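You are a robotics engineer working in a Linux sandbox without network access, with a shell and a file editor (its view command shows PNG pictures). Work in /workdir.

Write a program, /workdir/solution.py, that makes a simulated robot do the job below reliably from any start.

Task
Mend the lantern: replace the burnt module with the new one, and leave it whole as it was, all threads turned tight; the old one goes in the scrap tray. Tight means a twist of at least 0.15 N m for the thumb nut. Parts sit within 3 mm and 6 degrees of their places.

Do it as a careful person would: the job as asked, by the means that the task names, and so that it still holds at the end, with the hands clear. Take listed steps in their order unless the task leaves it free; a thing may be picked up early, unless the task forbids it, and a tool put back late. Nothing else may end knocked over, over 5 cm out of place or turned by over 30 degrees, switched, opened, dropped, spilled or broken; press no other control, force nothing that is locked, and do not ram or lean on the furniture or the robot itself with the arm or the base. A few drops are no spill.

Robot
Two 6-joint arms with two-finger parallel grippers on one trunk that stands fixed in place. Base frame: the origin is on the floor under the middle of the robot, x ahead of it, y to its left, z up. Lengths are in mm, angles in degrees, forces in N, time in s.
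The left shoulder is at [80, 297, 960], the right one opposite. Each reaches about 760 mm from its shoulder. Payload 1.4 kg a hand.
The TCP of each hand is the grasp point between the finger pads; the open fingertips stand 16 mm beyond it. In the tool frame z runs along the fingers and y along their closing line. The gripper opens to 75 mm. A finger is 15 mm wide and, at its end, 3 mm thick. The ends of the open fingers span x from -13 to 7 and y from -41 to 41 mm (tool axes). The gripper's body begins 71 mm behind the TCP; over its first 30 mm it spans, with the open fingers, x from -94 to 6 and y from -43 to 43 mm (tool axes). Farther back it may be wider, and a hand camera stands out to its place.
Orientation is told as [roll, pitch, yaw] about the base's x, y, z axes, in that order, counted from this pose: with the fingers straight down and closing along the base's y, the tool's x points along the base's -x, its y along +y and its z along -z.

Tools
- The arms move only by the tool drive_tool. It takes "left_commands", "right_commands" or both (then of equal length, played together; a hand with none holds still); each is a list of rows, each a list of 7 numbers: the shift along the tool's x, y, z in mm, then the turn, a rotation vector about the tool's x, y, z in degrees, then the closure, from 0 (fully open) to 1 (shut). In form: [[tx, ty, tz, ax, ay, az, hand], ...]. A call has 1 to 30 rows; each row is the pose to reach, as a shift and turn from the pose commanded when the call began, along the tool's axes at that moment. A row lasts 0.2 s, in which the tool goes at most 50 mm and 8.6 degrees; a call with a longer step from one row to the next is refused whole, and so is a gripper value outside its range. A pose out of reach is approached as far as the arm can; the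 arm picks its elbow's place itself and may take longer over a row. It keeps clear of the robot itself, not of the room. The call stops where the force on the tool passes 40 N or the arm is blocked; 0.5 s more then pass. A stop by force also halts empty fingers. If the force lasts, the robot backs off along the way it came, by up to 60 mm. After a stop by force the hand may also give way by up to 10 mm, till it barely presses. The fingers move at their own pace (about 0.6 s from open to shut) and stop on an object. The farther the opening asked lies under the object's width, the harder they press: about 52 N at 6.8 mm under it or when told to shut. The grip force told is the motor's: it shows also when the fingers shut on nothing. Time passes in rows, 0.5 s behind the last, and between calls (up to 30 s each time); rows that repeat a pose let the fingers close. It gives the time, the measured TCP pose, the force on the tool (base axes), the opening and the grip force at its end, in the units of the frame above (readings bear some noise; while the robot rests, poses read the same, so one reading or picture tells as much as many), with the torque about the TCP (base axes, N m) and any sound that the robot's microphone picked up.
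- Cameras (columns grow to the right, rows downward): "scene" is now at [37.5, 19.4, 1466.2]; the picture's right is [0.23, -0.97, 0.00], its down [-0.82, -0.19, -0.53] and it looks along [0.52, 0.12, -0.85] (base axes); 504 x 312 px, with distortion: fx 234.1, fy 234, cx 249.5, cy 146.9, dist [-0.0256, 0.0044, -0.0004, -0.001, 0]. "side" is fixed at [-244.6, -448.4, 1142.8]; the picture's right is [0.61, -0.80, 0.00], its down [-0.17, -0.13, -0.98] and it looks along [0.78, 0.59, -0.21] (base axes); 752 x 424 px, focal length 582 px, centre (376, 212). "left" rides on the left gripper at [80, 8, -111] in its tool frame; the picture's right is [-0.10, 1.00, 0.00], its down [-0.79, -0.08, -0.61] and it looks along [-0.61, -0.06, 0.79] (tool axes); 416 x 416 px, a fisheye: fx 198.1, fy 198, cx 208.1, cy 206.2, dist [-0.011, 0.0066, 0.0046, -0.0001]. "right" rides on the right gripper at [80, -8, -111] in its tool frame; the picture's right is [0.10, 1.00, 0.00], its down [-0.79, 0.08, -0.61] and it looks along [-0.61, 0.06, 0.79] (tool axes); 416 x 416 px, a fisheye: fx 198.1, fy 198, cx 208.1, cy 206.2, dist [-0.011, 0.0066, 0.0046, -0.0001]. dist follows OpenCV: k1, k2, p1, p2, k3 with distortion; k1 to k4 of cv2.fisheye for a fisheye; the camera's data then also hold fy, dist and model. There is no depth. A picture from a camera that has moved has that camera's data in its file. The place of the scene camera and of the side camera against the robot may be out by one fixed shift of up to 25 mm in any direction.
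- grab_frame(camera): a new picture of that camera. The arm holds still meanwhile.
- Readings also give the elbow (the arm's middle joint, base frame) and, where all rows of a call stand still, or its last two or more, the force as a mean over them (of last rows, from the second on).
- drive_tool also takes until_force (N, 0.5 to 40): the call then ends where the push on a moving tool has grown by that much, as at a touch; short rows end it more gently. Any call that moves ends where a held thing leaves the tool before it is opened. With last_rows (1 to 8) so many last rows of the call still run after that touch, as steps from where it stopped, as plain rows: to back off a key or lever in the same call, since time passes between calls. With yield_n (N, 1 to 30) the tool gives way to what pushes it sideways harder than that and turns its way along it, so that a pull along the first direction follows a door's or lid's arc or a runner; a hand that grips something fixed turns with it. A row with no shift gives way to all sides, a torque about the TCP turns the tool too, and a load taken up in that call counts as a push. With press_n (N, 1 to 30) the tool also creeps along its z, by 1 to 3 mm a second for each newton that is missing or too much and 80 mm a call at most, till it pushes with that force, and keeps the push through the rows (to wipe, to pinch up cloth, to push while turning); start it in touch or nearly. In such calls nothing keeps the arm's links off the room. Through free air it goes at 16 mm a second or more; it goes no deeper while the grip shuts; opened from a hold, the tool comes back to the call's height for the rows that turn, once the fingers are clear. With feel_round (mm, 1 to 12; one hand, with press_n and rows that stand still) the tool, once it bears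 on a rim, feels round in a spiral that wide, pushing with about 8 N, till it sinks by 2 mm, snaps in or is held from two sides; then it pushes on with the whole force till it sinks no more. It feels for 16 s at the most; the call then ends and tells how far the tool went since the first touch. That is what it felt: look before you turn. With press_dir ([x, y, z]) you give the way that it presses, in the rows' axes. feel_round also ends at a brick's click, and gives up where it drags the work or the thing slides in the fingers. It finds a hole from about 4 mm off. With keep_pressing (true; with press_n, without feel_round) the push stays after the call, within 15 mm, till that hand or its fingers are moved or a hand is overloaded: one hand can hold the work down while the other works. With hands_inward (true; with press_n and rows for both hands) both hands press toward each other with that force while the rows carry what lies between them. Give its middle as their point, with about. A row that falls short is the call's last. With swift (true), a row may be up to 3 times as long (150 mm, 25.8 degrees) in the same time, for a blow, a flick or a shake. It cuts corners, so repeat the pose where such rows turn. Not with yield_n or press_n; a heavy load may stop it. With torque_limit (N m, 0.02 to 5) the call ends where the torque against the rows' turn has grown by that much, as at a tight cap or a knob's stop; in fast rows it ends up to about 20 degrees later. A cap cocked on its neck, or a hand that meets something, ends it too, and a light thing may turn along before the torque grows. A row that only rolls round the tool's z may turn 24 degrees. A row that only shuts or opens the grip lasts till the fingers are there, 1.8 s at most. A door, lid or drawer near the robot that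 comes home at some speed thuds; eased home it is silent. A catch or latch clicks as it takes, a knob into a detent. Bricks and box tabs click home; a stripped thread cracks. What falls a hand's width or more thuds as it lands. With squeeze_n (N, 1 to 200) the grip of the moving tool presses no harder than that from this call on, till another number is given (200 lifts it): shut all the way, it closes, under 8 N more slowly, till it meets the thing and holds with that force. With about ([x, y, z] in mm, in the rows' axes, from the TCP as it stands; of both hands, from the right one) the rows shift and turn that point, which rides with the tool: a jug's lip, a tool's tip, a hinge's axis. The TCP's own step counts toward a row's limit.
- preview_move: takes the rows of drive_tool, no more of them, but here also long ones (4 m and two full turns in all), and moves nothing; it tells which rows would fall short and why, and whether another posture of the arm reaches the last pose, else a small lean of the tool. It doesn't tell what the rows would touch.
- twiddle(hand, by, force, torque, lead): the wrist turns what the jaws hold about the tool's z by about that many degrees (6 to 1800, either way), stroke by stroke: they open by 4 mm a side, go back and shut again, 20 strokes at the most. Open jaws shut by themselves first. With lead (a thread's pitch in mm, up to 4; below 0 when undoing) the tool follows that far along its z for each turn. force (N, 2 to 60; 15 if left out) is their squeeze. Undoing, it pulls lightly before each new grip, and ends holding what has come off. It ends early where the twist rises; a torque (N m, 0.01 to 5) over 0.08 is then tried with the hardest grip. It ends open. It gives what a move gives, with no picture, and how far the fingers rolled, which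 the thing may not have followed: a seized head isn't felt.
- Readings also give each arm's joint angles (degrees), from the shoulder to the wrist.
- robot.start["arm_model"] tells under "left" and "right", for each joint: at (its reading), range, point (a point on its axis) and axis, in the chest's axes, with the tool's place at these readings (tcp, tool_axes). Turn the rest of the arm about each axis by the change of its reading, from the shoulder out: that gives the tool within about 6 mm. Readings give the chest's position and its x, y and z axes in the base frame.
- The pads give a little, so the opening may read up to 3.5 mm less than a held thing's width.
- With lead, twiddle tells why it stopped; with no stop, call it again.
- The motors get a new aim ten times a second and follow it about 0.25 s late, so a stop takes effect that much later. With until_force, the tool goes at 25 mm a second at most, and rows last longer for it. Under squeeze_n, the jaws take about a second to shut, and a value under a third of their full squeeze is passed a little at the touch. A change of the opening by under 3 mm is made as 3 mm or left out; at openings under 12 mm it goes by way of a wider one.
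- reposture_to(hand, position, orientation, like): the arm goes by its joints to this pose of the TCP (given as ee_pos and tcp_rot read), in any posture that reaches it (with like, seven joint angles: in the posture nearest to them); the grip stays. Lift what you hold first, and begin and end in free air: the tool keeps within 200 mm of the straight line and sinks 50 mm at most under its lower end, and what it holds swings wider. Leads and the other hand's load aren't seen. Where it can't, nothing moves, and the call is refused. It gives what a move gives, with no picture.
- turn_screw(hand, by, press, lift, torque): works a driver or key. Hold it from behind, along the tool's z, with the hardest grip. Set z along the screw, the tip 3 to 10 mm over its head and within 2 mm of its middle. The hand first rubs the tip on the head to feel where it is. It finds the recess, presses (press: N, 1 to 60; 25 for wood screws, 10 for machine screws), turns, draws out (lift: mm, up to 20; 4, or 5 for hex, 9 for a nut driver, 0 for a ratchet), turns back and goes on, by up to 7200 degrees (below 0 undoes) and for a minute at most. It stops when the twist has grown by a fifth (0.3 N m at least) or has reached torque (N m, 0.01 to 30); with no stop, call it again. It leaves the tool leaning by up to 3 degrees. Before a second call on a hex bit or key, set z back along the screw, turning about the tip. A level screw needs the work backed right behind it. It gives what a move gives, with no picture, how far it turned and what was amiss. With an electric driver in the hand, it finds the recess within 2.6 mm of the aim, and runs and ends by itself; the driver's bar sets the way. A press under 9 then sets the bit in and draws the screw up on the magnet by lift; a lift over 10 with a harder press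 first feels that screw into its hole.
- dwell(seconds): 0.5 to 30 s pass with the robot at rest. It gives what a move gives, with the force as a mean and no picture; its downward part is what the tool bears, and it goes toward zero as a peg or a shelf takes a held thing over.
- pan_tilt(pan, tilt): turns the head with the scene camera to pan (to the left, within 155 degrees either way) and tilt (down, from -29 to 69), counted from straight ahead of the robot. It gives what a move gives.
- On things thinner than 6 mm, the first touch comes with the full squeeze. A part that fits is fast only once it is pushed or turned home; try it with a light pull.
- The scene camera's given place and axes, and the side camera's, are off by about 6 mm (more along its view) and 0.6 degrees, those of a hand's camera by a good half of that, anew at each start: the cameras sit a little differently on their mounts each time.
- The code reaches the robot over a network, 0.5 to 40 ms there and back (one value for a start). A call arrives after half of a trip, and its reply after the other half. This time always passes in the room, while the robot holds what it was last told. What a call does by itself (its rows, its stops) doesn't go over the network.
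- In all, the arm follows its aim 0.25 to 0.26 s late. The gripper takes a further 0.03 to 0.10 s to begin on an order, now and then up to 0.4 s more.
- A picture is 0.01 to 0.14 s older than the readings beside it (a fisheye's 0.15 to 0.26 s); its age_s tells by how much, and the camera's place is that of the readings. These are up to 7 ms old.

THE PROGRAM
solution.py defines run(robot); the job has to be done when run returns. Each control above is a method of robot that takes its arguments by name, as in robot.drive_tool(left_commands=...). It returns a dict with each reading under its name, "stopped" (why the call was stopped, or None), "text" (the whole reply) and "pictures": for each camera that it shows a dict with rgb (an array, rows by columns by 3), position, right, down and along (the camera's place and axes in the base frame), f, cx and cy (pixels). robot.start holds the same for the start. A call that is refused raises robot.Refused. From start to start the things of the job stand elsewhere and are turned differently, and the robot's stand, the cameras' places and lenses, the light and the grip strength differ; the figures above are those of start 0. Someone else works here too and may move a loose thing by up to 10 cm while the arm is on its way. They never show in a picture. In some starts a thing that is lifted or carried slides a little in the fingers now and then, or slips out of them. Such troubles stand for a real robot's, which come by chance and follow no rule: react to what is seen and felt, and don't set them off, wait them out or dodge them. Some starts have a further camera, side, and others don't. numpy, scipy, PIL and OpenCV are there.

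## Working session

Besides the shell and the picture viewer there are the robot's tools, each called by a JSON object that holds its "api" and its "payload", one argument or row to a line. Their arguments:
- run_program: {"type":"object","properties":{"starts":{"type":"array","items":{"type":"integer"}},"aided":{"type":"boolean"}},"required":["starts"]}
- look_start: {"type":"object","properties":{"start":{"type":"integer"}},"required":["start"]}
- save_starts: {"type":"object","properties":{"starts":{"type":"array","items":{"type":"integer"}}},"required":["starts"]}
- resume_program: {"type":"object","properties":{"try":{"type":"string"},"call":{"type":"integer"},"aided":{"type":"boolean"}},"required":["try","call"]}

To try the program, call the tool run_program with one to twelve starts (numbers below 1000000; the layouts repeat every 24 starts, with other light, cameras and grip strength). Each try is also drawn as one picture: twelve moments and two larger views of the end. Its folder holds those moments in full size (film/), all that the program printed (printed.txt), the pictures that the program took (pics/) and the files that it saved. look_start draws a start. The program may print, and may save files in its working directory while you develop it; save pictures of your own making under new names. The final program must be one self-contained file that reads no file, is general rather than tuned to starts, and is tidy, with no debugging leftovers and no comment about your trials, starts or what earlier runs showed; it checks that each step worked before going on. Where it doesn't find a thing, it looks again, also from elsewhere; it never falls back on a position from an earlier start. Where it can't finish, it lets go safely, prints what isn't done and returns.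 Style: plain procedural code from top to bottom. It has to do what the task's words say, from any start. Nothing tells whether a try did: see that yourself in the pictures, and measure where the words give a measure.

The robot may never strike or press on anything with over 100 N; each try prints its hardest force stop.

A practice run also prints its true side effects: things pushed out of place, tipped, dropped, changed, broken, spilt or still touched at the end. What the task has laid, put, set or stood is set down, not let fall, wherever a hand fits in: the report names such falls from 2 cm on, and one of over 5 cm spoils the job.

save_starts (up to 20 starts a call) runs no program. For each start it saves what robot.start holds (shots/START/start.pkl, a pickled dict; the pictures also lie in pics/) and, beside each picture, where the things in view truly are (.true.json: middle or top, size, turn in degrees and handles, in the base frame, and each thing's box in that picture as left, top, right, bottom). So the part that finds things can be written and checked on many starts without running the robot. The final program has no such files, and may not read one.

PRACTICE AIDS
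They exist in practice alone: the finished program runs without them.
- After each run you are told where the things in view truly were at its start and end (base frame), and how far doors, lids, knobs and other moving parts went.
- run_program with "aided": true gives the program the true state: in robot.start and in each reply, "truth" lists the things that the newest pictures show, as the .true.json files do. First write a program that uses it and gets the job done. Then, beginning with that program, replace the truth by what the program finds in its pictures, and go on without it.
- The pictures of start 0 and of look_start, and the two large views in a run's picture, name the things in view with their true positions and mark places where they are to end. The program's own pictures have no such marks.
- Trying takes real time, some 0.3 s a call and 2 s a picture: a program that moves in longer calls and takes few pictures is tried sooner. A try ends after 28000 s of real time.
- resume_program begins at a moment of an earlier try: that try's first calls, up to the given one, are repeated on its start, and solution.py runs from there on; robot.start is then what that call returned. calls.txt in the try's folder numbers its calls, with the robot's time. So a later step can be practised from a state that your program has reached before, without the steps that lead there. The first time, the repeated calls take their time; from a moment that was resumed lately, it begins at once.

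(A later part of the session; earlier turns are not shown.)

```bash
cd /workdir; cat src/0_head.py src/a_geo.py src/b_arm.py
```

```text
"""Mends the lantern.

The head's camera finds the lantern, the new module and the scrap tray. The lantern is carried to where both arms
reach it. One arm, the worker, takes off the thumb nuts, the hood, the globe and the reflector and stands them on the
bench, stands the burnt module in the tray, and builds the lantern up again round the new module. The other arm, the
helper, holds the lantern while the nuts are turned tight. Then the lantern goes back to where it stood.

The arms are soft and their readings a few millimetres out, so each grip and each fit is steered by the hand's camera:
outlines of the things are fitted to the picture, which corrects the thing's place and the arm's joint offsets together.

Lengths are in mm and angles in degrees; a pose is a 4 x 4 matrix.
"""
from itertools import chain

import cv2
import numpy as np
from scipy.spatial.transform import Rotation

# The bench: its height, the grid on which it is mapped, and what the hands keep away from.
BENCH = 740.0
CELL = 4.0
GRID = np.dstack(np.meshgrid(np.arange(100, 900, CELL), np.arange(-700, 700, CELL), indexing="ij"))
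CLUTTER_RANGE, CLUTTER_HEIGHT = 100.0, 120.0
PLATE_FRONT, PLATE_TOP = 160.0, 865.0

# The arm: its six moving joints, how far each trails its command, and how far each yields (degrees per N m).
FINGERS_DOWN = np.diag([-1.0, 1.0, -1.0])
JOINTS = [0, 1, 3, 4, 5, 6]
JOINT_FRICTION = np.array([0.2, 0.7, 0.48, 0.38, 0.45, 0.4])
GEAR_PLAY = np.array([0.17, 0, 0, 0, 0.1, 0.25])
WIND_UP = np.array([1.0, -1.5, -1.2, 1.5, 2.0, 2.0])
COMPLIANCE = np.array([0.7, 0.7, 0.7, 5.0, 5.0, 5.0])
WRIST_TIPPING, STRAIGHTEST_ELBOW = -0.5, 33.0

# The gripper, in the tool's frame: its outline in its own camera, points on its outside, and its line of sight.
FULL_OPENING, SQUEEZE = 75.0, 5.0
FINGER = np.array([(-34.8, 1.2, -17.9), (-18.6, 0.1, 0.5), (-9.1, 0.1, 11.4), (-4.7, 0.0, 15.4), (4.5, 0.25, 16.0),
                   (5.5, 2.7, 15.9), (5.4, 7.65, -11.25), (5.2, 19.4, -38.7), (5.75, 23.55, -50.3)])
GRIPPER_EDGE = np.array([(5, y, -58) for y in range(-60, 61, 20)]
                        + [(5, 90, -110), (60, 60, -200), (60, -60, -200), (5, -90, -110)], float)
FINGER_HULL = np.array([(0, 2, 16), (5, 8, -11), (5, 23, -50), (-18, 2, 0), (-35, 4, -18), (-55, 6, -32),
                        (-70, 10, -50), (-35, 16, -50)], float)
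HAND_HULL = np.array([(x, y, -71) for x in (-94, -60, -27, 6) for y in (15, 45)] + [(x, 22, -85) for x in (40, 75, 105)]
                     + [(x, 40, z) for x in (-90, 10) for z in (-130, -190)] + [(100, 22, -130)], float)
SIGHT_LINE = np.array([(24, 0, -33), (44, 0, -61)], float)

# The lantern and the tray.
RODS = (-47.0, 47.0)
LANTERN_WEIGHT = 8.3
PITCH, THREAD_FOOT, THREAD_TOP, THREAD_TURNS = 1.0, 116.0, 122.0, 6.0
TRAY_FLOOR = 4.0

# The way of working: leans of the tool, heights of passing, tolerances, the wrist's strokes, and twists in N m.
MODULE_LEAN, HOLDING_LEAN, ANY_TURN = 20.0, 62.0, 20
HEADWAY, OVER_RODS = 60.0, 146.0
GLASS_DOUBT, SEATED = 3.2, 3.3
TRIAL_TURNS = (0, 0, 3.5, -3.5, 0, 3.5, -3.5, 7, -7)
SWING, HELD_SWING = 106.0, 38.0
BEARING_TWIST, STOP_TWIST, TIGHT_TWIST = 0.17, 0.46, 0.66


class Box:
    """A plain record."""

    def __init__(self, **fields):
        vars(self).update(fields)


class Trouble(Exception):
    """The job cannot go on as planned."""


# ---------------------------------------------------------------- geometry

def turn(vector):
    """Rotation matrix of a rotation vector in degrees."""
    return cv2.Rodrigues(np.radians(np.asarray(vector, float)))[0]


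def turn_of(matrix):
    return Rotation.from_matrix(matrix).as_rotvec(degrees=True)


def pose(place=(0, 0, 0), axes=None):
    T = np.eye(4)
    T[:3, 3] = place
    if axes is not None:
        T[:3, :3] = axes
    return T


def upright(x, y, z, yaw=0.0):
    return pose([x, y, z], turn([0, 0, yaw]))


def raised(T, height):
    return pose([0, 0, height]) @ T


def inv(T):
    return pose(-T[:3, :3].T @ T[:3, 3], T[:3, :3].T)


def put(T, points):
    return np.asarray(points, float) @ T[:3, :3].T + T[:3, 3]


def squared(matrix):
    u, _, v = np.linalg.svd(matrix)
    return u @ v


def wrap(angle, period=360.0):
    return (angle + period / 2) % period - period / 2


def bearing(vector):
    return float(np.degrees(np.arctan2(vector[1], vector[0])))


def yaw_of(T):
    return bearing(T[:2, 0])


def tool_pose(place, yaw, lean=0.0):
    """The tool pointing down, its fingertips leaning forward by lean."""
    return pose(place, turn([0, 0, yaw]) @ turn([0, -lean, 0]) @ FINGERS_DOWN)


def tool_yaw(T):
    return wrap(bearing(T[:2, 1]) - 90)


def between(A, B, share):
    return pose(A[:3, 3] + share * (B[:3, 3] - A[:3, 3]),
                turn(share * turn_of(B[:3, :3] @ A[:3, :3].T)) @ A[:3, :3])


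def ramp(value, zero, one):
    return np.clip((value - zero) / (one - zero), 0, 1).astype(np.float32)


def prism(rings, at=(0, 0)):
    """Corner points of a convex solid, from rings of (z, half length, half width, corner radius)."""
    angle = np.radians(np.concatenate([np.linspace(0, 90, 10) + 90 * i for i in range(4)]))
    sx, sy = np.repeat([1, -1, -1, 1], 10), np.repeat([1, 1, -1, -1], 10)
    return np.vstack([np.column_stack([at[0] + sx * (a - r) + r * np.cos(angle),
                                       at[1] + sy * (b - r) + r * np.sin(angle), np.full(40, z)])
                      for z, a, b, r in rings])


def lathe(rings, at=(0, 0)):
    """Corner points of a convex round solid, from rings of (z, radius)."""
    return prism([(z, r, r, r) for z, r in rings], at)


# ---------------------------------------------------------------- the arm

def make_arm(job, side):
    model = job.robot.start["arm_model"][side]
    chest = np.array(job.reading["chest position"], float)
    axes = np.array(model["axis"], float)[JOINTS]
    raw = job.robot.start["pictures"][side]
    arm = Box(side=side, axes=axes / np.linalg.norm(axes, axis=1)[:, None],
              points=np.array(model["point"], float)[JOINTS] + chest,
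              at=np.array(model["at"], float)[JOINTS], limits=np.array(model["range"], float)[JOINTS],
              home=pose(model["tcp"] + chest, squared(np.array(model["tool_axes"], float).T)),
              offset=np.zeros(6), sense=np.zeros(6), trim=np.zeros(6), closure=0.0, weight=0.0, resting=False,
              travel=np.zeros(6), load=None, watched=None, mounted=0, spread=np.diag([1.2] * 6 + [1.0] * 3) ** 2)
    arm.limits[2, 0] = STRAIGHTEST_ELBOW
    arm.mount = inv(read_pose(job, arm)) @ camera_place(raw)
    arm.command = forward(arm, joints(job, arm))
    return arm


def read_pose(job, arm):
    angles = Rotation.from_euler("xyz", job.reading[arm.side + "_tcp_rot"], degrees=True)
    return pose(job.reading[arm.side + "_ee_pos"], angles.as_matrix() @ FINGERS_DOWN)


def joints(job, arm):
    """The joint readings, refined by the finer reading of the tool's place."""
    coarse = np.array(job.reading[arm.side + "_joint angles"], float)[JOINTS]
    T, jacobian = forward(arm, coarse, True)
    miss = read_pose(job, arm)[:3, 3] - T[:3, 3]
    lever = np.radians(jacobian[:3])
    return coarse + np.linalg.solve(lever.T @ lever + 10 * np.eye(6), lever.T @ miss)


def opening(job, arm):
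    return float(job.reading[arm.side + "_opening"])


def forward(arm, q, with_jacobian=False):
    T, axes, points = np.eye(4), [], []
    for axis, point, angle in zip(arm.axes, arm.points, q - arm.at):
        axes.append(T[:3, :3] @ axis)
        points.append(put(T, point))
        R = turn(axis * angle)
        T = T @ pose(point - R @ point, R)
    T = T @ arm.home
    if with_jacobian:
        return T, np.vstack([np.cross(axes, T[:3, 3] - np.array(points)).T, np.transpose(axes)])
    return T


def inverse(arm, T, seed=None):
    """Joint angles for a tool pose, or None if there are none."""
    if seed is None:
        way = outward(arm, T[:3, 3])
        seed = [way * arm.axes[0, 2], 40, 75, 65, 90, -wrap(tool_yaw(T) - way) * arm.axes[0, 2]]
    q = np.array(seed, float)
    for _ in range(25):
        now, jacobian = forward(arm, q, True)
        miss = np.r_[T[:3, 3] - now[:3, 3], cv2.Rodrigues(T[:3, :3] @ now[:3, :3].T)[0][:, 0]]
        step = np.degrees(np.linalg.lstsq(jacobian, miss, rcond=None)[0])
        q += step * min(1, 20 / (np.abs(step).max() + 1e-9))
        if np.abs(step).max() < 0.02:
            return q
    return None


def headroom(arm, q):
    """How many degrees the joints stay inside their ranges."""
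    return min((q - arm.limits[:, 0]).min(), (arm.limits[:, 1] - q).min())


def reaches(arm, T, margin=3.0):
    q = inverse(arm, T)
    return q is not None and headroom(arm, q - arm.offset) > margin


def slack(q, sense):
    """What the gears' play adds to the joint readings: some links trail their motors, and the wrist tips over."""
    play = -sense * GEAR_PLAY
    play[4] = WRIST_TIPPING * (0.7 * np.tanh(q[5] / 15) + 0.3 * np.sin(np.radians(q[5])))
    return play


def true_joints(job, arm):
    q = joints(job, arm)
    return q + arm.offset + slack(q, arm.sense)


def true_pose(job, arm):
    return forward(arm, true_joints(job, arm))


def send(job, arm, poses, width=None, **options):
    """Drives through commanded poses; returns False if the robot cut the move short."""
    steps, last, limit = [], arm.command, 3 if options.get("swift") else 1
    arm.closure = arm.closure if width is None else float(1 - width / FULL_OPENING)
    for T in poses:
        gap = inv(last) @ T
        count = int(max(np.linalg.norm(gap[:3, 3]) / 49, np.linalg.norm(turn_of(gap[:3, :3])) / 8.5) / limit) + 1
        steps += [between(last, T, (i + 1) / count) for i in range(count)]
        last = T
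    for first in range(0, len(steps), 30):
        chunk, origin = steps[first:first + 30], inv(arm.command)
        rows = [[*(origin @ T)[:3, 3].tolist(), *turn_of((origin @ T)[:3, :3]).tolist(), arm.closure] for T in chunk]
        job.reading = job.robot.drive_tool(**{arm.side + "_commands": rows}, **options)
        arm.command = chunk[-1]
        trace(job, arm, rows)  #dbg
        if job.reading["stopped"]:
            arm.command = forward(arm, joints(job, arm))
            return False
        if "short by" in job.reading["text"]:
            command_anew(job, arm)
            return False
    return True


def command_anew(job, arm):
    """Makes the pose at which the tool stands the commanded one, after the robot has fallen short of another."""
    arm.command = forward(arm, joints(job, arm))
    job.reading = job.robot.reposture_to(hand=arm.side, position=job.reading[arm.side + "_ee_pos"],
                                         orientation=job.reading[arm.side + "_tcp_rot"],
                                         like=job.reading[arm.side + "_joint angles"])
    trace(job, arm, [])  #dbg


def solve(arm, path, seed):
    """Joint angles along a path of tool poses; a pose that lies too far out is drawn in toward the shoulder."""
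    angles = []
    for T in path:
        inward = -turn([0, 0, outward(arm, T[:3, 3])])[:, 0]
        tries = (inverse(arm, pose(short * inward) @ T, seed) for short in range(0, 130, 6))
        seed = next((q for q in tries if q is not None and headroom(arm, q - arm.offset) > -3), None)
        if seed is None:
            raise Trouble("a pose is out of the arm's reach")
        if np.linalg.norm((forward(arm, seed) - T)[:3, 3]) > 1: say('DRAWN IN', (forward(arm, seed) - T)[:3, 3], T[:3, 3])  #dbg
        angles.append(seed)
    return angles


def steer(job, arm, angles, width=None, weight=None, **options):
    """Takes the true joints through these angles, leading each by what friction and the load's weight hold it back.

    width is the fingers' opening; weight is what the hand is to bear at the end.
    """
    last = true_joints(job, arm)
    lead, sense, poses = np.zeros(6), arm.sense, []
    weights = np.linspace(arm.weight, arm.weight if weight is None else weight, len(angles) + 1)[1:]
    for q, arm.weight in zip(angles, weights):
        moves = np.abs(q - last) > 0.04
        lead, sense = np.where(moves, np.sign(q - last), lead), np.where(moves, np.sign(q - last), sense)
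        arm.travel += np.abs(q - last) * moves
        last = np.where(moves, q, last)
        droop = arm.weight * COMPLIANCE * forward(arm, q, True)[1][2] / 1000
        q = q - arm.offset - slack(q, sense) + lead * JOINT_FRICTION + droop
        poses.append(forward(arm, np.clip(q, *(arm.limits.T + [[0.3], [-0.3]]))))
    arm.sense, arm.resting = sense, False
    whole = send(job, arm, poses, width, **options)
    if arm.weight: say('   DROOP', arm.weight, angles[-1] - true_joints(job, arm), 'lev', forward(arm, angles[-1], True)[1][2].round(), 'miss', (true_pose(job, arm) - forward(arm, angles[-1]))[:3, 3])  #dbg
    return whole


def follow(job, arm, path, width=None, **options):
    return steer(job, arm, solve(arm, path, true_joints(job, arm)), width, **options)


def outward(arm, place):
    """The yaw of the tool at which the wrist's roll is in the middle of its range."""
    return bearing(np.asarray(place)[:2] - arm.points[0, :2])


def radius_of(arm, place):
    return np.linalg.norm(np.asarray(place)[..., :2] - arm.points[0, :2], axis=-1)


def round_shoulder(arm, way, radius, height):
    return put(upright(*arm.points[0, :2], 0, way), [radius, 0, height])


def roll_of(arm, T):
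    return wrap(tool_yaw(T) - outward(arm, T[:3, 3]))


def line(arm, A, B, step=35.0):
    """Poses from A to B, curving round the shoulder, with the wrist rolling the way that its range allows."""
    a, b = (np.array([outward(arm, T[:3, 3]), radius_of(arm, T[:3, 3]), T[2, 3], roll_of(arm, T)]) for T in (A, B))
    first, last = (pose(axes=turn([0, 0, -tool_yaw(T)]) @ T[:3, :3]) for T in (A, B))
    angle = np.hypot((b - a)[0] + (b - a)[3], np.linalg.norm(turn_of((last @ first.T)[:3, :3])))
    count = int(max(np.linalg.norm(B[:3, 3] - A[:3, 3]) / step, angle / 7.5)) + 1
    path = []
    for share in np.arange(1, count + 1) / count:
        way, radius, height, roll = a + share * (b - a)
        path.append(upright(*round_shoulder(arm, way, radius, height), way + roll) @ between(first, last, share))
    return path


def move(job, arm, T, width=None, step=35.0):
    return follow(job, arm, line(arm, true_pose(job, arm), T, step) + [T], width)


def lower(job, arm, T, press=0.0):
    """Comes down to a pose with every joint arriving from the same side each time, so that the tool lands alike.

    press is how far it then goes on, or tries to.
    """
    down = line(arm, true_pose(job, arm), raised(T, 9), 20)
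    beyond = [raised(T, -depth) for depth in np.linspace(0, press, int(np.ceil(press / 2.5)) + 1)]
    angles = solve(arm, down + beyond, true_joints(job, arm))
    down, beyond = angles[:len(down)], angles[len(down):]
    levers = forward(arm, beyond[0], True)[1][:3]
    wind = WIND_UP * [1, 1, 1, 1, -np.sign(levers[:, 0] @ levers[:, 4]), 1]
    above = down[-1] - beyond[0]
    wind = np.sign(wind) * np.maximum(np.abs(wind), np.sign(wind) * above)
    angles = [q + wind - above for q in down] + [beyond[0] + wind * share for share in (1, 0.75, 0.5, 0.25)] + beyond
    whole = steer(job, arm, [q + arm.trim for q in angles + angles[-1:]])
    if whole and not press:
        arm.trim = np.clip(arm.trim + 0.5 * np.clip(beyond[0] - true_joints(job, arm), -0.5, 0.5), -1, 1)
    return whole


def set_grip(job, arm, width):
    return send(job, arm, [arm.command] * 3, width)
```

```bash
cd /workdir; cat src/d_see.py src/g_nuts.py
```

```text
# ---------------------------------------------------------------- the things
# Each thing's frame stands at the middle of its foot.

BASE = [(prism([(7.3, 62.2, 36.25, 24.8), (43.4, 62.2, 36.25, 24.8), (46, 60.4, 34.4, 23)]), "orange", "green")]
SEAT = [(lathe([(46, 24.8), (50.4, 24.8), (52, 23.3)]), "dark", "orange")]
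ROD_TIPS = [(lathe([(117.5, 2.5), (128, 2.5)], (x, 0)), "pale", "coloured") for x in RODS]
HOOD = [(prism([(8.3, 61.2, 29.25, 22.5), (11.1, 61.2, 29.25, 22.5)]), "orange", "green")]
NUT = [(lathe([(5, 12.1), (15, 12.1)]), "dark", "coloured")]
GLOBE = [(lathe([(0.5, 27.7)]), "glass", "green"), (lathe([(64, 27.7)]), "glass", "green")]
REFLECTOR = [(lathe([(8, 23.3), (16, 9)]), "pale", "not_pale")]
MODULE = [(lathe([(0, 20), (11, 20)]), "grey", "not_grey"), (lathe([(30, 7), (40, 7)]), "grey", "not_grey")]
BURNT = [(lathe([(0, 20), (11, 20)]), "not_green", "green")]
TRAY = [(prism([(0.5, 55.5, 45.5, 10), (23, 60, 50, 12), (26, 60, 50, 12)]), "not_green", "green")]


def placed(faces, T):
    return [(put(T, solid), inside, outside) for solid, inside, outside in faces]


def make_thing(name, faces, size, enough, grip=0, across=0, wide=FULL_OPENING, seat=(0, 0), entry=0, step=ANY_TURN):
    """size: half length, half width, height. enough: edge points that show it. grip: the TCP's height over its foot.

    across: the opening that holds it. wide: the opening that passes it. seat: x and z of its place in the lantern.
    entry: the height in the lantern at which it meets what guides it. step: the turn between the grips that fit it.
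    """
    return Box(name=name, faces=faces, size=size, enough=enough, grip=grip, across=across, wide=wide, entry=entry,
               seat=pose([seat[0], 0, seat[1]]), round=size[0] == size[1], pose=None, held=None, seen_by=None,
               step=step, fitted=seat[1] > 0, colour=None, lost=False, undone=0.0, misses=0, tight=True)


def make_things(job):
    job.lantern = make_thing("lantern", [], (62, 36, 135), 45, 126, 57.3)
    job.tray = make_thing("scrap tray", TRAY, (66, 56, 26), 55)
    job.nuts = [make_thing("thumb nut", NUT, (12, 12, 15), 16, 20, 22, 44, (x, THREAD_FOOT), 128) for x in RODS]
    job.hood = make_thing("hood", HOOD, (61, 29, 31), 50, 22, 57.3, 75, (0, 104), 121.5, 180)
    job.globe = make_thing("globe", GLOBE, (28.5, 28.5, 64), 35, 54, 56, 75, (0, 46), 74, 180)
    job.reflector = make_thing("reflector", REFLECTOR, (23, 23, 16), 25, 18, 45, 62, (0, 63), 92, 180)
    job.burnt = make_thing("burnt module", BURNT, (20, 20, 40), 20, 34, 13, 36, (0, 52), 60)
    job.module = make_thing("new module", MODULE, (20, 20, 40), 22, 34, 13, 36, (0, 52), 60, 90)
    job.module.fitted, job.tray.colour = False, "red"
    job.things = [job.lantern, job.tray, *job.nuts, job.hood, job.globe, job.reflector, job.burnt, job.module]
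    dress_lantern(job)


def dress_lantern(job):
    """Sets the lantern's model to the parts that are on it."""
    faces = list(BASE)
    if job.hood.fitted:
        faces += placed(HOOD, job.hood.seat)
    elif not job.reflector.fitted:
        faces += SEAT
    for nut, tip in zip(job.nuts, ROD_TIPS):
        faces += placed(NUT, nut.seat) if nut.fitted else [tip]
    job.lantern.faces = faces


# ---------------------------------------------------------------- finding things

def likeness(pic, thing, T, shifts):
    """How well the picture shows the thing, from 0 to 1, at each of some small shifts from T."""
    camera, nearer, score, total = inv(pic.place), [], 0, 0
    for solid, inside, _ in reversed(thing.faces):
        rim, pixels, normals = outline(pic, camera @ T, solid)
        weight, few = len(rim), slice(None, None, len(rim) // 30 + 1)
        shown = [all(cv2.pointPolygonTest(other, pixel, True) < -2 for other in nearer)
                 for pixel in pixels[few].tolist()]
        nearer.append(pixels.astype(np.float32))
        rim, normals, colour = rim[few][shown], normals[few][shown], getattr(pic, thing.colour or inside)
        if len(rim):
            pixels, within = (project(pic, put(camera, put(T, points) + shifts[:, None]))
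                              for points in (rim, 0.75 * rim + 0.25 * solid.mean(0)))
            depth, height = (0, 5) if inside == "glass" else (1.7, 2.2)
            match = sample(colour, pixels - depth * normals) * (1 - sample(pic.hidden, pixels))
            match *= sample(pic.green if thing.round else 1 - colour, pixels + height * normals)
            filled = 1 if inside == "glass" else sample(colour, within).mean(1)
            score, total = score + weight * np.mean(shown) * match.mean(1) * filled, total + weight * np.mean(shown)
    return score / total


def search(pic, thing, around, within, count=4):
    """The poses on the bench, near a place, at which the picture best shows the thing."""
    camera, found = inv(pic.place), []
    step = 2.0 * np.linalg.norm(put(camera, [*around, BENCH])) / pic.focal[0]
    marks = np.arange(-50 + step / 2, 50 + step / 2, step)
    shifts = np.array([(x, y, 0) for x in marks for y in marks])
    tiles = np.arange(-round(within / 100), round(within / 100) + 1) * 100
    for tile in (around + np.array([x, y]) for x in tiles for y in tiles):
        if put(camera, [*tile, BENCH])[2] > 50:
            for yaw in [0] if thing.round else range(0, 180, 10):
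                score = likeness(pic, thing, upright(*tile, BENCH, yaw), shifts)
                found.append((score.max(), upright(*(tile + shifts[score.argmax(), :2]), BENCH, yaw)))
    best = []
    for score, T in sorted(found, key=lambda item: -item[0]):
        if score > 0.1 and len(best) < count and all(apart(T, other) > 1.5 * thing.size[1] + 10 for _, other in best):
            best.append((score, T))
    return best


def apart(A, B):
    return float(np.linalg.norm(A[:2, 3] - B[:2, 3]))


def sight(job, arm, thing, pic=None, stray=0.5, guesses=()):
    """Looks at a thing that stands on the bench, and corrects its place and the arm's joint offsets together.

    stray tells how far (mm, degrees) it may be from where it was, or from the best of some guesses at its pose.
    """
    pic = pic or look(job, arm)
    spread = arm.spread.copy()
    spread[:6, :6] += np.diag(0.04 ** 2 + 0.25 ** 2 * np.minimum(arm.travel / 15, 1))
    if guesses or arm.watched is not thing or thing.seen_by is not arm:
        spread[6:], spread[:, 6:], stray = 0, 0, max(stray, 5)
    spread[6:, 6:] += np.eye(3) * stray ** 2
    q, reaches = true_joints(job, arm), (24, 12, 7, 4, 2.5) if thing is job.tray else (12, 7, 4, 2.5)

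    def fit_from(start):
        return fit_edges(pic, lambda x: inv(forward(arm, q + x[:6]) @ arm.mount) @ start @ upright(x[6], x[7], 0, x[8]),
                         lambda T, reach: solid_edges(pic, T, thing.faces, reach), spread, reaches)

    start, fit = max(((start, fit_from(start)) for start in guesses or [thing.pose]), key=lambda pair: pair[1].support)
    seen(job, arm, thing, pic, fit, start)  #dbg
    if fit.support < thing.enough * (0.5 if arm.load else 1):
        return False
    arm.offset, arm.spread, arm.travel, arm.watched = arm.offset + fit.x[:6], fit.spread, np.zeros(6), thing
    turned = stripe_turn(pic, fit.T) + fit.x[8] if thing is job.module else 0 if thing.round else fit.x[8]
    thing.pose, thing.seen_by = start @ upright(fit.x[6], fit.x[7], 0, turned), arm
    return True


def sight_held(job, arm, pic, slip):
    """Finds how the load sits between the fingers; slip is how far (mm, degrees) it is likely to have shifted."""
    part, from_camera = arm.load, inv(arm.mount)
    fit, slid = (fit_edges(pic, lambda x: from_camera @ pose(x[:3], turn(x[3:])) @ part.held,
                           lambda T, reach: solid_edges(pic, T, part.faces, reach),
                           np.diag([shift, 0.4, shift, 0.3, min(shift, 2), 0.4]) ** 2, reaches)
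                 for shift, reaches in ((slip, (6, 4, 2.5)), (4, (11, 7, 4, 2.5))))
    if slid.support > 1.4 * fit.support + 6:
        say('SLID', part.name, fit.support, slid.support, slid.x)  #dbg
        fit = slid
    seen_held(job, arm, part, pic, fit)  #dbg
    if fit.support >= part.enough / 2 and (part is not job.globe or np.linalg.norm(fit.x[:3]) > GLASS_DOUBT):
        part.held = arm.mount @ fit.T
    for solid, inside, _ in part.faces:
        if inside != "glass":
            pic.hidden = np.maximum(pic.hidden, paint(pic, outline(pic, from_camera @ part.held, solid)[1], 2))


def candidates(job, pic, thing, around, within):
    """The likely poses of a thing in a picture, best first, where no other thing of the job stands.

    The lantern's parts look much like other small things, so they count only where the bench was bare at first.
    """
    unmistakable = thing in (job.lantern, job.tray, job.module)
    found = [(score, T) for score, T in search(pic, thing, around, within, 8) if score > 0.22
             and T[0, 3] > PLATE_FRONT + 20 and (unmistakable or on_map(job.room, T[:3, 3]) > 0)
             and all(beside(other, T[:3, 3]) > 0 or other.lost for other in standing(job, [thing]))]
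    say('  SEARCH', thing.name, [(round(float(score), 2), T[:2, 3].round(), round(yellowness(pic, T), 2)) for score, T in found])  #dbg
    if thing is job.module:
        found = [(score, T) for score, T in found if score > 0.33 and yellowness(pic, T) > 0.025]
    return [T for _, T in found[:3]]


def yellowness(pic, T):
    """How much yellower the picture is where a new module at T would show its strips than on its white disc."""
    strips, disc = (project(pic, put(inv(pic.place) @ T, lathe(rings)))
                    for rings in ([(z, 7) for z in (14, 20, 26, 32)], [(11, 14)]))
    yellow = np.percentile(sample(pic.yellow * pic.not_green * pic.not_orange, strips), 95)
    return float(yellow - np.median(sample(pic.yellow, disc)))


def spot(job, arm, thing, stray=0.5):
    """Sights a thing, and seeks it round about if it is not where it was thought to be."""
    pic, last = look(job, arm), thing.pose
    if stray < 10 and sight(job, arm, thing, pic, stray):
        return True
    for T in candidates(job, pic, thing, last[:2, 3], 100):
        turns = [0] if thing.round else [wrap(yaw_of(T) + quarter - yaw_of(last), 180) for quarter in (0, 90)]
        if sight(job, arm, thing, pic, 20, [upright(*T[:3, 3], yaw_of(last) + turned) for turned in turns]):
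            return True
    return False


def stripe_turn(pic, T):
    """How far the module at T is turned, up to quarter turns: its pin holes lie under the gaps in its strips."""
    offsets = np.radians(np.arange(-54, 55, 3.0))
    angles = offsets + np.radians(bearing(inv(T)[:3, 3]))
    points = np.array([[(7 * np.cos(angle), 7 * np.sin(angle), z) for angle in angles] for z in range(16, 31, 2)])
    yellow = sample(pic.yellow, project(pic, put(T, points))).mean(0)
    waves = np.column_stack([np.cos(4 * angles), np.sin(4 * angles), np.ones(len(angles)), offsets ** 2])
    return bearing(-np.linalg.lstsq(waves, yellow, rcond=None)[0]) / 4


def plan_view(pic, image, z=BENCH):
    """A picture's map of the level z: one cell for each point of GRID."""
    points = put(inv(pic.place), np.dstack([GRID, np.full(GRID.shape[:2], z)]))
    pixels = project(pic, points)
    pixels[points[..., 2] < 0.3 * np.linalg.norm(points, axis=2)] = -10
    return sample(image, pixels)


# ---------------------------------------------------------------- the thumb nuts
# A roll is the tool's turn from the middle of the wrist's range; a growing roll undoes a nut.

def nut_grip(job, nut, roll, lift=0.0):
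    place = put(job.lantern.pose @ nut.seat, [0, 0, nut.grip + lift])
    return tool_pose(place, outward(job.worker, place) + roll)


def straddle(job, nut, roll):
    """Brings the open fingers down round a nut on its rod."""
    arm = job.worker
    if not job.holding:
        rest(job, job.helper)
    for _ in range(4):
        travel(job, arm, nut_grip(job, nut, roll, 35), nut.wide)
        if in_sight(job, arm, job.lantern, 5):
            if reach_for(job, arm, job.lantern, inv(job.lantern.pose) @ nut_grip(job, nut, roll), 20):
                return
            rise(job, arm, 20)
    raise Trouble("a thumb nut could not be reached")


def swing(job, nut, start, end, width, pace=20.0):
    """Sets the fingers and then rolls the wrist about the nut, by pace degrees a row."""
    count, rate = int(abs(end - start) / pace) + 1, (width < nut.across) * PITCH / 360
    rolls = [start] * 3 + list(np.linspace(start, end, count + 1)[1:]) + [end]
    path = [nut_grip(job, nut, roll, rate * (roll - start)) for roll in rolls]
    follow(job, job.worker, path, width, swift=pace > 8)


def feels_nut(job, nut):
    """Whether the shut fingers hold the nut. If they miss it time after time, it is no longer on its rod."""
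    nut.misses = 0 if abs(opening(job, job.worker) - nut.across) < 4 else nut.misses + 1
    if nut.misses > 2:
        nut.pose, nut.fitted, nut.lost, nut.misses = job.lantern.pose, False, True, 0
        dress_lantern(job)
        raise Trouble("a thumb nut is not on its rod")
    return not nut.misses


def turn_nut(job, nut, start, end, squeeze=SQUEEZE, pace=20.0):
    """One stroke with the fingers shut on the nut; it counts if they still hold the nut at its end."""
    swing(job, nut, start, end, nut.across - squeeze, pace)
    if feels_nut(job, nut):
        nut.undone += (roll_of(job.worker, true_pose(job, job.worker)) - start) / 360
    nut.seat[2, 3] = np.clip(THREAD_FOOT + PITCH * nut.undone, THREAD_FOOT, THREAD_TOP)
    dress_lantern(job)
    nowrel(job)  #dbg


def swing_back(job, nut, roll):
    """Opens and rolls back for the next stroke; returns how far the lantern has turned meanwhile."""
    arm, before = job.worker, yaw_of(job.lantern.pose)
    start = roll_of(arm, true_pose(job, arm))
    gripping = opening(job, arm) > nut.across - 4
    if gripping:
        swing(job, nut, start, roll, nut.wide)
    if not (gripping and sight(job, arm, job.lantern, stray=2) and miss_of(job, arm, nut_grip(job, nut, roll)) < 7):
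        rise(job, arm, 35)
        straddle(job, nut, roll)
    return wrap(yaw_of(job.lantern.pose) - before)


def hold_lantern(job):
    """The helper grips the nearer end of the hood, so that the lantern cannot turn along with a nut."""
    arm, lantern = job.helper, job.lantern
    known = lantern.pose
    for stage, go in enumerate((travel, move)):
        go(job, arm, holding_path(arm, lantern.pose)[stage], FULL_OPENING)
        if not spot(job, arm, lantern, 3):
            raise Trouble("the lantern is out of sight")
    job.holding = move(job, arm, holding_path(arm, lantern.pose)[-1], step=15)
    set_grip(job, arm, lantern.across - 7)
    lantern.pose, lantern.seen_by = known, None
    if not job.holding or abs(opening(job, arm) - lantern.across) > 4:
        raise Trouble("the lantern could not be held")


def release_lantern(job):
    arm = job.helper
    set_grip(job, arm, FULL_OPENING)
    hand = true_pose(job, arm)
    move(job, arm, pose(-70 * hand[:3, 2] * [1, 1, 0.2]) @ hand, step=15)
    job.holding = False
    rest(job, arm)


def nearness(job, nut, T):
    """1 for the nut at the helper's end of a lantern at T, else -1."""
    return np.sign(nut.seat[0, 3] * holding_grip(job.helper, T)[0, 3])


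def steady(job, nut):
    """Has the helper hold the lantern with this nut at the far end; returns the rolls that keep the hands apart."""
    goal = job.work_place @ upright(0, 0, 0, 180 * (nearness(job, nut, job.work_place) > 0))
    if not (near(job.lantern.pose, goal, 40, 15) and can_hold(job, job.lantern.pose, 10)):
        carry_lantern(job, lambda job: goal)
    place = put(job.lantern.pose, nut.seat[:3, 3])
    to_helper = wrap(bearing(job.lantern.pose[:3, 3] - place) - outward(job.worker, place))
    middle = to_helper - 103 * np.sign(to_helper)
    rest(job, job.helper)
    travel(job, job.worker, nut_grip(job, nut, middle, 50), nut.wide)
    hold_lantern(job)
    return middle - HELD_SWING, middle + HELD_SWING


def part_hands(job, nut):
    set_grip(job, job.worker, nut.wide)
    rise(job, job.worker, 40)
    release_lantern(job)


def loosen(job, nut):
    """Undoes a nut that is too stiff to turn without the lantern turning along."""
    low, high = steady(job, nut)
    straddle(job, nut, low)
    for _ in range(4):
        turn_nut(job, nut, low, high, 12, 8.0)
        swing_back(job, nut, low)
    part_hands(job, nut)


def twist_at(job, nut, roll):
    """Rolls the wrist to there, and reads the torque against doing the nut up."""
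    follow(job, job.worker, [nut_grip(job, nut, roll)] * 3)
    return job.reading[job.worker.side + "_wrist_torque"][2]


def press_home(job, nut, low, idle, most):
    """One stroke in steps that get finer as the nut goes harder; returns the greatest twist felt so far."""
    arm, twist = job.worker, 0.0
    roll = roll_of(arm, true_pose(job, arm))
    set_grip(job, arm, nut.across - 12)
    while (feels_nut(job, nut) and most < TIGHT_TWIST and roll > low + 2
           and miss_of(job, arm, nut_grip(job, nut, roll)) < 6):
        roll = max(roll - (16 if most < BEARING_TWIST else 4 if twist < STOP_TWIST else 2), low)
        twist = twist_at(job, nut, roll) - idle
        most = max(most, twist)
        say('TW', twist)  #dbg
    nowrel(job)  #dbg
    return most


def tighten(job, nut):
    """Turns a nut on through its rubbing on the hood to the thread's stop, and twists it firmly there.

    Fingers that slip round the nut before the full twist is reached try a few more strokes at the stop.
    """
    if not nut.fitted:
        screw_on(job, nut)
    low, high = steady(job, nut)
    straddle(job, nut, high)
    idle, most, at_stop = np.mean([twist_at(job, nut, high - step) for step in (4, 8, 12, 16)]), 0.0, 0
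    for _ in range(36):
        most = press_home(job, nut, low, idle, most)
        at_stop += most > STOP_TWIST
        if most >= TIGHT_TWIST or at_stop > 3:
            nut.tight = True
            return part_hands(job, nut)
        swing_back(job, nut, high)
    raise Trouble("a thumb nut did not come tight")


def pulls_free(job, arm):
    """Draws the held nut up a little: a free one lets the hand rise; the lantern's weight holds the soft arm down."""
    height = true_pose(job, arm)[2, 3]
    rise(job, arm, 15, 3)
    say('  FREE?', true_pose(job, arm)[2, 3] - height)  #dbg
    return true_pose(job, arm)[2, 3] - height > 10


def unscrew(job, nut):
    """Spins a loosened nut off its rod, and makes sure that the lantern stays behind."""
    arm = job.worker
    straddle(job, nut, -SWING)
    turn_nut(job, nut, -SWING, 30 - SWING, pace=8.0)
    nut.tight = False
    if swing_back(job, nut, -SWING) > 15:
        rise(job, arm, 35)
        loosen(job, nut)
        straddle(job, nut, -SWING)
    for _ in range(22):
        turn_nut(job, nut, -SWING, SWING)
        if nut.undone > THREAD_TURNS + 0.3 and close_on(job, arm, nut, job.lantern.pose @ nut.seat):
            if pulls_free(job, arm):
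                return lift(job, arm, OVER_RODS)
            move(job, arm, nut_grip(job, nut, SWING), step=3)
            leave_fitted(job)
        swing_back(job, nut, -SWING)
    raise Trouble("a thumb nut did not come off")


def screw_on(job, nut):
    """Sets a nut on its rod and spins it down till it almost bears on the hood."""
    arm = job.worker
    if nut.fitted:
        straddle(job, nut, SWING)
    else:
        nut.undone, nut.seat[2, 3] = THREAD_TURNS, THREAD_TOP
        fetch(job, nut)
        put_in(job, [tool_yaw(inv(job.lantern.pose) @ nut_grip(job, nut, SWING)) - tool_yaw(inv(nut.held))])
        arm.load, nut.held, nut.fitted = None, None, True
    for _ in range(12):
        turn_nut(job, nut, SWING, -SWING)
        if swing_back(job, nut, SWING) < -20 or nut.undone < 0.45:
            break
    rise(job, arm, 35)
```

```bash
cd /workdir; cat src/f_handle.py src/h_main.py
```

```text
# ---------------------------------------------------------------- taking and setting down

def miss_of(job, arm, goal):
    return apart(true_pose(job, arm), goal)


def near(A, B, distance=20, angle=10):
    return apart(A, B) < distance and abs(wrap(yaw_of(A) - yaw_of(B))) < angle


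def close_on(job, arm, part, place):
    """Shuts the fingers on a part that stands at a place; False if they do not find it there."""
    set_grip(job, arm, part.across - (SQUEEZE if part is not job.lantern else 2 * SQUEEZE))
    if abs(opening(job, arm) - part.across) > 3.5:
        return False
    part.held, arm.load = inv(true_pose(job, arm)) @ place, part
    part.held[1, 3], part.fitted = 0, False
    dress_lantern(job)
    return True


def let_go(job, arm, width):
    set_grip(job, arm, width)
    if arm.load:
        arm.load.held, arm.load, arm.weight = None, None, 0.0


def rise(job, arm, height, step=20):
    move(job, arm, raised(true_pose(job, arm), height), step=step)
    check_load(job, arm)


def rise_to(job, arm, height, step=20):
    rise(job, arm, max(BENCH + height - true_pose(job, arm)[2, 3], 0), step)


def reach_for(job, arm, guide, grip, over):
    """Lowers the open fingers round a part, steered by the sight of the guide; grip is the tool's pose in its frame."""
    for height, tolerance in ((over, 3.0), (0, 1.5)):
        for _ in range(3):
            before = guide.pose
            lower(job, arm, raised(guide.pose @ grip, height))
            blocked = (true_pose(job, arm) - raised(guide.pose @ grip, height))[2, 3] > 8
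            if blocked or not sight(job, arm, guide) or not near(before, guide.pose):
                return False
            if miss_of(job, arm, guide.pose @ grip) < tolerance:
                break
    return miss_of(job, arm, guide.pose @ grip) < 4


def in_sight(job, arm, thing, stray=3):
    """Looks at a thing again and finds it anew if need be; False if it is no longer where it was."""
    before = thing.pose
    if spot(job, arm, thing, stray):
        return near(before, thing.pose)
    if arm.load:
        raise Trouble(f"the {thing.name} is out of sight")
    locate(job, thing, views(job))
    return False


def grasp(job, arm, part, grip, guide=None):
    """Takes hold of a part on the bench, or on its guide, the lantern; False if the grip has to be chosen anew."""
    seat, guide = (part.seat, guide) if guide else (np.eye(4), part)
    grip, over = seat @ grip, part.size[2] + 24 - part.grip
    rest(job, other_arm(job, arm))
    travel(job, arm, raised(guide.pose @ grip, max(over, guide.size[2] - grip[2, 3]) + 27), part.wide)
    if in_sight(job, arm, guide) and (part.fitted or within_reach(arm, guide.pose @ grip, HEADWAY / 2)):
        if reach_for(job, arm, guide, grip, over) and close_on(job, arm, part, guide.pose @ seat):
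            return True
        let_go(job, arm, part.wide)
        rise_to(job, arm, guide.size[2] + 27)
    return False


def lift(job, arm, height):
    """Lifts the load gently till its foot is at this height, and looks how it sits in the fingers."""
    rise(job, arm, 12, 4)
    rise_to(job, arm, height + arm.load.grip, 15)
    sight_held(job, arm, look(job, arm), 1.5)


def pick_up(job, arm, part, grips, room=0.0):
    """Takes a part from the bench; False if this arm gets it with none of these grips that leave this much room."""
    for _ in range(6):
        if len(job.tried) > 30:
            raise Trouble(f"the {part.name} could not be picked up")
        grip = best_grip(job, arm, part, part.pose, grips, room)
        say('  GRIP', part.name, arm.side, room, None if grip is None else (grip[:3, 3].round(), round(tool_yaw(grip)), round(180 - tilt_of(grip))))  #dbg
        if grip is None:
            break
        job.tried.append(part.pose @ grip)
        if grasp(job, arm, part, grip):
            job.tried.clear()
            lift(job, arm, 20)
            return True
    return False


def place_below(job, arm, level=BENCH):
    """The pose that the load would have if it stood upright on this level, straight under the hand."""
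    place = true_pose(job, arm) @ arm.load.held
    return upright(*place[:2, 3], level, yaw_of(place))


def set_down(job, arm, T):
    """Stands the load at T, lets go and lifts the hand clear."""
    part = arm.load
    travel(job, arm, raised(T @ inv(part.held), 14))
    move(job, arm, raised(T @ inv(part.held), -3), step=5)
    if arm.weight:
        follow(job, arm, [raised(T @ inv(part.held), -3)] * 4, weight=0)
    check_load(job, arm)
    part.pose, part.seen_by = place_below(job, arm, T[2, 3]), None
    let_go(job, arm, part.wide)
    rise_to(job, arm, part.size[2] + 40)


def park(job, arm, taker=None, lean=0.0):
    """Stands the load on a free part of the bench, within the taker's reach at this lean, or else where it stood."""
    part = arm.load
    place = free_place(job, arm, part, inv(part.held), taker or arm, lean)
    if place is None and part.pose is None:
        raise Trouble(f"there is no free place for the {part.name}")
    set_down(job, arm, part.pose if place is None else place)
    in_sight(job, arm, part)


def bearers(job):
    return [(arm, lean) for lean in (0, 20, 30, 40, 45, 50) for arm in (job.worker, job.helper)]


def stand_handy(job, part, lean):
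    """Moves a part to where the worker can take it at this lean, with whichever grip leaves a hand the most room."""
    for room in (4, -4, -12, -30, -np.inf):
        for arm, slant in bearers(job):
            grips = all_grips(part, slant)
            grip = best_grip(job, arm, part, part.pose, grips, room)
            if (grip is not None and free_place(job, arm, part, grip, job.worker, lean) is not None
                    and pick_up(job, arm, part, grips, room)):
                return park(job, arm, job.worker, lean)
    raise Trouble(f"the {part.name} is out of reach")


def fetch(job, part, lean=0.0):
    """Gets a part into the worker's hand, by way of a better place if it stands too far off or is hemmed in."""
    for _ in range(4):
        if pick_up(job, job.worker, part, fitting_grips(part, lean)):
            return
        stand_handy(job, part, lean)
    raise Trouble(f"the {part.name} could not be fetched")


def carry_lantern(job, choose_place):
    """Carries the lantern by its hood, just clear of the bench."""
    for _ in range(6):
        goal = choose_place(job)
        stop = next_stop(job, goal)
        arm, grip = carrying_grip(job, job.lantern.pose, stop)
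        if grasp(job, arm, job.lantern, grip):
            job.home = job.lantern.pose if job.home is None else job.home
            follow(job, arm, [true_pose(job, arm)] * 4, weight=LANTERN_WEIGHT)
            rise(job, arm, 14, 5)
            set_down(job, arm, stop)
            in_sight(job, arm, job.lantern)
            if near(job.lantern.pose, goal, 25):
                return
    raise Trouble("the lantern could not be moved")


# ---------------------------------------------------------------- taking out and putting in

def handiest(job, grips):
    """Of some poses of the tool in the lantern's frame, the index of the one that rolls the wrist least."""
    return int(np.argmin([abs(roll_of(job.worker, job.lantern.pose @ grip)) for grip in grips]))


def take_out(job, part, lean=0.0):
    """Lifts a part out of the lantern, with the fingers clear of the rods."""
    for _ in range(4):
        grips = [grip_on(part, yaw, lean) for yaw in (0, 180)]
        if grasp(job, job.worker, part, grips[handiest(job, grips)], job.lantern):
            return lift(job, job.worker, OVER_RODS)
    raise Trouble(f"the {part.name} could not be taken out")


def watch(job, arm, stray=0.5, slip=0.2):
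    """The pose of the load in the lantern's frame, from one picture of both."""
    check_load(job, arm)
    pic = look(job, arm)
    sight_held(job, arm, pic, slip)
    if not sight(job, arm, job.lantern, pic, stray) and not spot(job, arm, job.lantern, 10):
        raise Trouble("the lantern is out of sight")
    T = inv(job.lantern.pose) @ true_pose(job, arm) @ arm.load.held
    if arm.load is job.module and T[2, 3] > job.module.entry + 18:
        job.module.held = job.module.held @ upright(0, 0, 0, 0.6 * stripe_turn(pic, inv(arm.mount) @ job.module.held))
    say('     PART in L', T[:3, 3].round(2), 'yaw', yaw_of(T), 'tilt', T[:2, 2] * 57.3); now(job, *NAMES[arm.load.name])  #dbg
    return T


def load_at(job, arm, height, yaw, aim=(0, 0, 0)):
    """The tool's pose with the load at a height over its place in the lantern."""
    return job.lantern.pose @ upright(arm.load.seat[0, 3] + aim[0], aim[1], height, yaw + aim[2]) @ inv(arm.load.held)


def wiggle(job, arm, T, radius, twist):
    """Circles round a pose, turning to and fro."""
    phases = np.radians(np.arange(1, 17) * 45.0)
    sizes = np.minimum(np.arange(1, 17) / 6, 1)
    path = [pose(T[:3, 3] + size * radius * np.array([np.cos(phase), np.sin(phase), 0]),
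                 turn([0, 0, size * twist * np.sin(2 * phase)]) @ T[:3, :3]) for phase, size in zip(phases, sizes)]
    follow(job, arm, path + [T, T])


def jitter_of(job, dip):
    """The shift and turn from the aim at which a dip is tried, as the sight may be a little out."""
    keyed = job.worker.load is job.module
    radius = min(dip * (0.1 * (dip > 3) if keyed else 0.3 * (dip > 1)), 1.5)
    twist = TRIAL_TURNS[dip % len(TRIAL_TURNS)] if keyed else 0
    return np.array([radius * np.cos(2.4 * dip), radius * np.sin(2.4 * dip), twist])


def fit_in(job, arm, yaw, dips):
    """Lowers the load into its place, correcting by sight after each miss; True once it is down."""
    part, aim = arm.load, np.zeros(3)
    home = part.seat[2, 3]
    lower(job, arm, load_at(job, arm, part.entry + 6, yaw))
    watch(job, arm)
    for dip in dips:
        jitter = jitter_of(job, dip)
        lower(job, arm, load_at(job, arm, part.entry + 1, yaw, aim + jitter), 5)
        T = watch(job, arm)
        if T[2, 3] < part.entry - 2.5:
            move(job, arm, load_at(job, arm, home - 2, yaw, aim + jitter), step=4)
            T = watch(job, arm)
            if T[2, 3] > home + SEATED and part not in job.nuts:
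                say('WIGGLE')  #dbg
                wiggle(job, arm, load_at(job, arm, T[2, 3] - 6, yaw + jitter[2]), 3, 2)
                T = watch(job, arm)
            if apart(T, part.seat) < 4 if part in job.nuts else T[2, 3] < home + SEATED:
                return True
        aim = np.clip(aim + 0.7 * (jitter - [*(T - part.seat)[:2, 3], wrap(yaw_of(T) - yaw)]), -3, 3)
    return False


def put_in(job, yaws):
    """Brings the load to its place in the lantern, trying these turns of it one after the other."""
    arm = job.worker
    travel(job, arm, load_at(job, arm, OVER_RODS, yaws[0], (0, 0 if arm.load.round else 70, 0)))
    watch(job, arm, 3, 1.5)
    for dips in (range(4), range(4, 9), range(9, 13), range(13, 18)):
        for yaw in yaws:
            move(job, arm, load_at(job, arm, min(arm.load.entry + 25, OVER_RODS), yaw), step=15)
            watch(job, arm, 0.5, 1)
            if fit_in(job, arm, yaw, dips):
                return
            rise(job, arm, 15, 8)
    raise Trouble(f"the {arm.load.name} did not go in")


def leave_fitted(job):
    part = job.worker.load
    let_go(job, job.worker, part.wide)
    part.fitted = True
    dress_lantern(job)


def refit(job, part):
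    """Fits a part from the bench. The seat's pins enter the module under every second gap between its strips."""
    keyed = part is job.module
    if part.fitted:
        return
    fetch(job, part, MODULE_LEAN if keyed else 0)
    grip, yaws = inv(part.held), []
    for yaw in (0, 90) if keyed else (0,):
        grips = [upright(0, 0, 0, yaw + half) @ grip for half in (0, 180)]
        as_it_was = not keyed and abs(roll_of(job.worker, job.lantern.pose @ grips[0])) < 112
        yaws.append(yaw + (0 if as_it_was else 180 * handiest(job, grips)))
    put_in(job, yaws)
    leave_fitted(job)
    rise_to(job, job.worker, 165)
    in_sight(job, job.worker, job.lantern)


def scrap(job):
    """Stands the burnt module in the tray, by way of a place on the bench if the tray is beyond this grip's reach."""
    part = job.burnt
    for _ in range(6):
        arm = next((arm for arm in job.arms if arm.load), None)
        place = arm and tray_place(job, arm, inv(part.held))
        if place is not None:
            travel(job, arm, raised(place @ inv(part.held), 45))
            if in_sight(job, arm, job.tray, 5) and tray_place(job, arm, inv(part.held)) is not None:
                set_down(job, arm, tray_place(job, arm, inv(part.held)))
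                if in_tray(job, arm):
                    return
                locate(job, part, views(job))
            continue
        ways = [(taker, lean) for taker, lean in bearers(job)
                if tray_place(job, taker, grip_on(part, 0, lean)) is not None]
        if not ways:
            break
        if arm:
            park(job, arm, *ways[0])
        if not pick_up(job, ways[0][0], part, all_grips(part, ways[0][1])):
            fetch(job, part)
    raise Trouble("the burnt module could not be put into the tray")


def in_tray(job, arm):
    """Whether the hand's camera shows something on the tray's red floor where the burnt module was stood."""
    pic = look(job, arm)
    disc = put(inv(pic.place) @ job.burnt.pose, lathe([(11, 12)]))
    say('  INTRAY', beside(job.tray, job.burnt.pose[:3, 3]), sample(pic.red, project(pic, disc)).mean())  #dbg
    job.scrapped = beside(job.tray, job.burnt.pose[:3, 3]) < -10 and sample(pic.red, project(pic, disc)).mean() < 0.6
    return job.scrapped


# ---------------------------------------------------------------- the job

def bring_near(job):
    """Takes the lantern to where both arms reach it, and shows it to the helper."""
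    carry_lantern(job, work_place)
    job.work_place = job.lantern.pose
    inspect(job, job.helper, job.lantern)
    job.lantern.pose, job.lantern.seen_by = job.work_place, None


def put_back(job):
    carry_lantern(job, lambda job: job.home)


def remove(job, part):
    if part.fitted:
        unscrew(job, part) if part in job.nuts else take_out(job, part)
    if job.worker.load:
        park(job, job.worker)


def discard(job):
    if job.burnt.fitted:
        take_out(job, job.burnt, MODULE_LEAN)
    scrap(job)


def in_its_seat(job, arm, part):
    """Whether the hand's camera shows a part at its place in the lantern."""
    pic = look(job, arm)
    start = inv(pic.place) @ job.lantern.pose @ part.seat
    fit = fit_edges(pic, lambda x: start @ pose(x[:3], turn(x[3:])),
                    lambda T, reach: solid_edges(pic, T, part.faces, reach),
                    np.diag([1.5, 1.5, 1.5, 1, 1, 1]) ** 2, (5, 4, 2.5))
    say('  SEAT?', part.name, fit.x, fit.support)  #dbg
    return fit.support > 0.7 * part.enough and np.linalg.norm(fit.x[:3]) < SEATED


def seek_dropped(job, part):
    """Finds a part that has slipped: back in the lantern, or on the bench."""
    if part is not job.lantern and beside(job.lantern, part.pose[:3, 3]) < 10:
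        part.fitted = inspect(job, job.worker, job.lantern) and in_its_seat(job, job.worker, part)
        dress_lantern(job)
    if not part.fitted and not inspect(job, nearer_arm(job, part), part):
        locate(job, part, views(job))
    part.lost = False


def free_hands(job):
    """Sets down what the hands still hold, notes what they have lost, and lifts them clear."""
    for arm in (job.worker, job.helper):
        part = arm.load
        if part and not holds(job, arm):
            part.pose, part.seen_by, part.lost = place_below(job, arm), None, True
        elif part is job.lantern:
            set_down(job, arm, place_below(job, arm))
        elif part:
            rise_to(job, arm, OVER_RODS + part.grip)
            park(job, arm)
        if job.holding and arm is job.helper:
            release_lantern(job)
        elif not arm.resting:
            let_go(job, arm, min(opening(job, arm) + 20, FULL_OPENING))
            rise_to(job, arm, 170)


def persist(job, step, *arguments):
    """Does a step of the job; after a trouble it takes stock and tries the step again."""
    for tries_left in (3, 2, 1, 0):
        try:
            if tries_left < 3:
                free_hands(job)
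                for part in [thing for thing in job.things if thing.lost]:
                    seek_dropped(job, part)
            return step(job, *arguments)
        except (Trouble, job.robot.Refused) as trouble:
            print(f"Trouble: {trouble}.")
            troubled(job, trouble)  #dbg
            if not tries_left:
                raise


def mend(job):
    persist(job, survey)
    persist(job, bring_near)
    for part in (*job.nuts, job.hood, job.globe, job.reflector):
        persist(job, remove, part)
    persist(job, discard)
    for part in (job.module, job.reflector, job.globe, job.hood):
        persist(job, refit, part)
    for nut in job.nuts:
        persist(job, screw_on, nut)
    for nut in sorted(job.nuts, key=lambda nut: nearness(job, nut, job.lantern.pose)):
        persist(job, tighten, nut)
    persist(job, put_back)


def left_undone(job):
    parts = (job.module, job.reflector, job.globe, job.hood, *job.nuts)
    undone = [f"the {part.name} is not in its place" for part in parts if not part.fitted]
    undone += ["a thumb nut is not tight" for nut in job.nuts if nut.fitted and not nut.tight]
    if not job.scrapped:
        undone.append("the burnt module is not in the scrap tray")
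    if job.home is not None and not near(job.lantern.pose, job.home, 30):
        undone.append("the lantern is not back where it stood")
    return undone


def begin(robot):
    job = Box(robot=robot, reading=robot.start, head_shift=np.zeros(3), room=np.ones(GRID.shape[:2]),
              clutter=np.zeros(GRID.shape[:2]), tried=[], home=None, holding=False, scrapped=False)
    job.worker, job.helper = job.arms = [make_arm(job, side) for side in ("left", "right")]
    make_things(job)
    return job


def run(robot):
    job = begin(robot)
    for stage in (mend, free_hands, lambda job: rest(job, job.worker), lambda job: rest(job, job.helper)):
        try:
            stage(job)
        except Exception as trouble:
            crashed(job, trouble)  #dbg
            print(f"Given up: {trouble}.")
    undone = left_undone(job)
    print("Not done: " + "; ".join(undone) + "." if undone else "The lantern is mended.")
```

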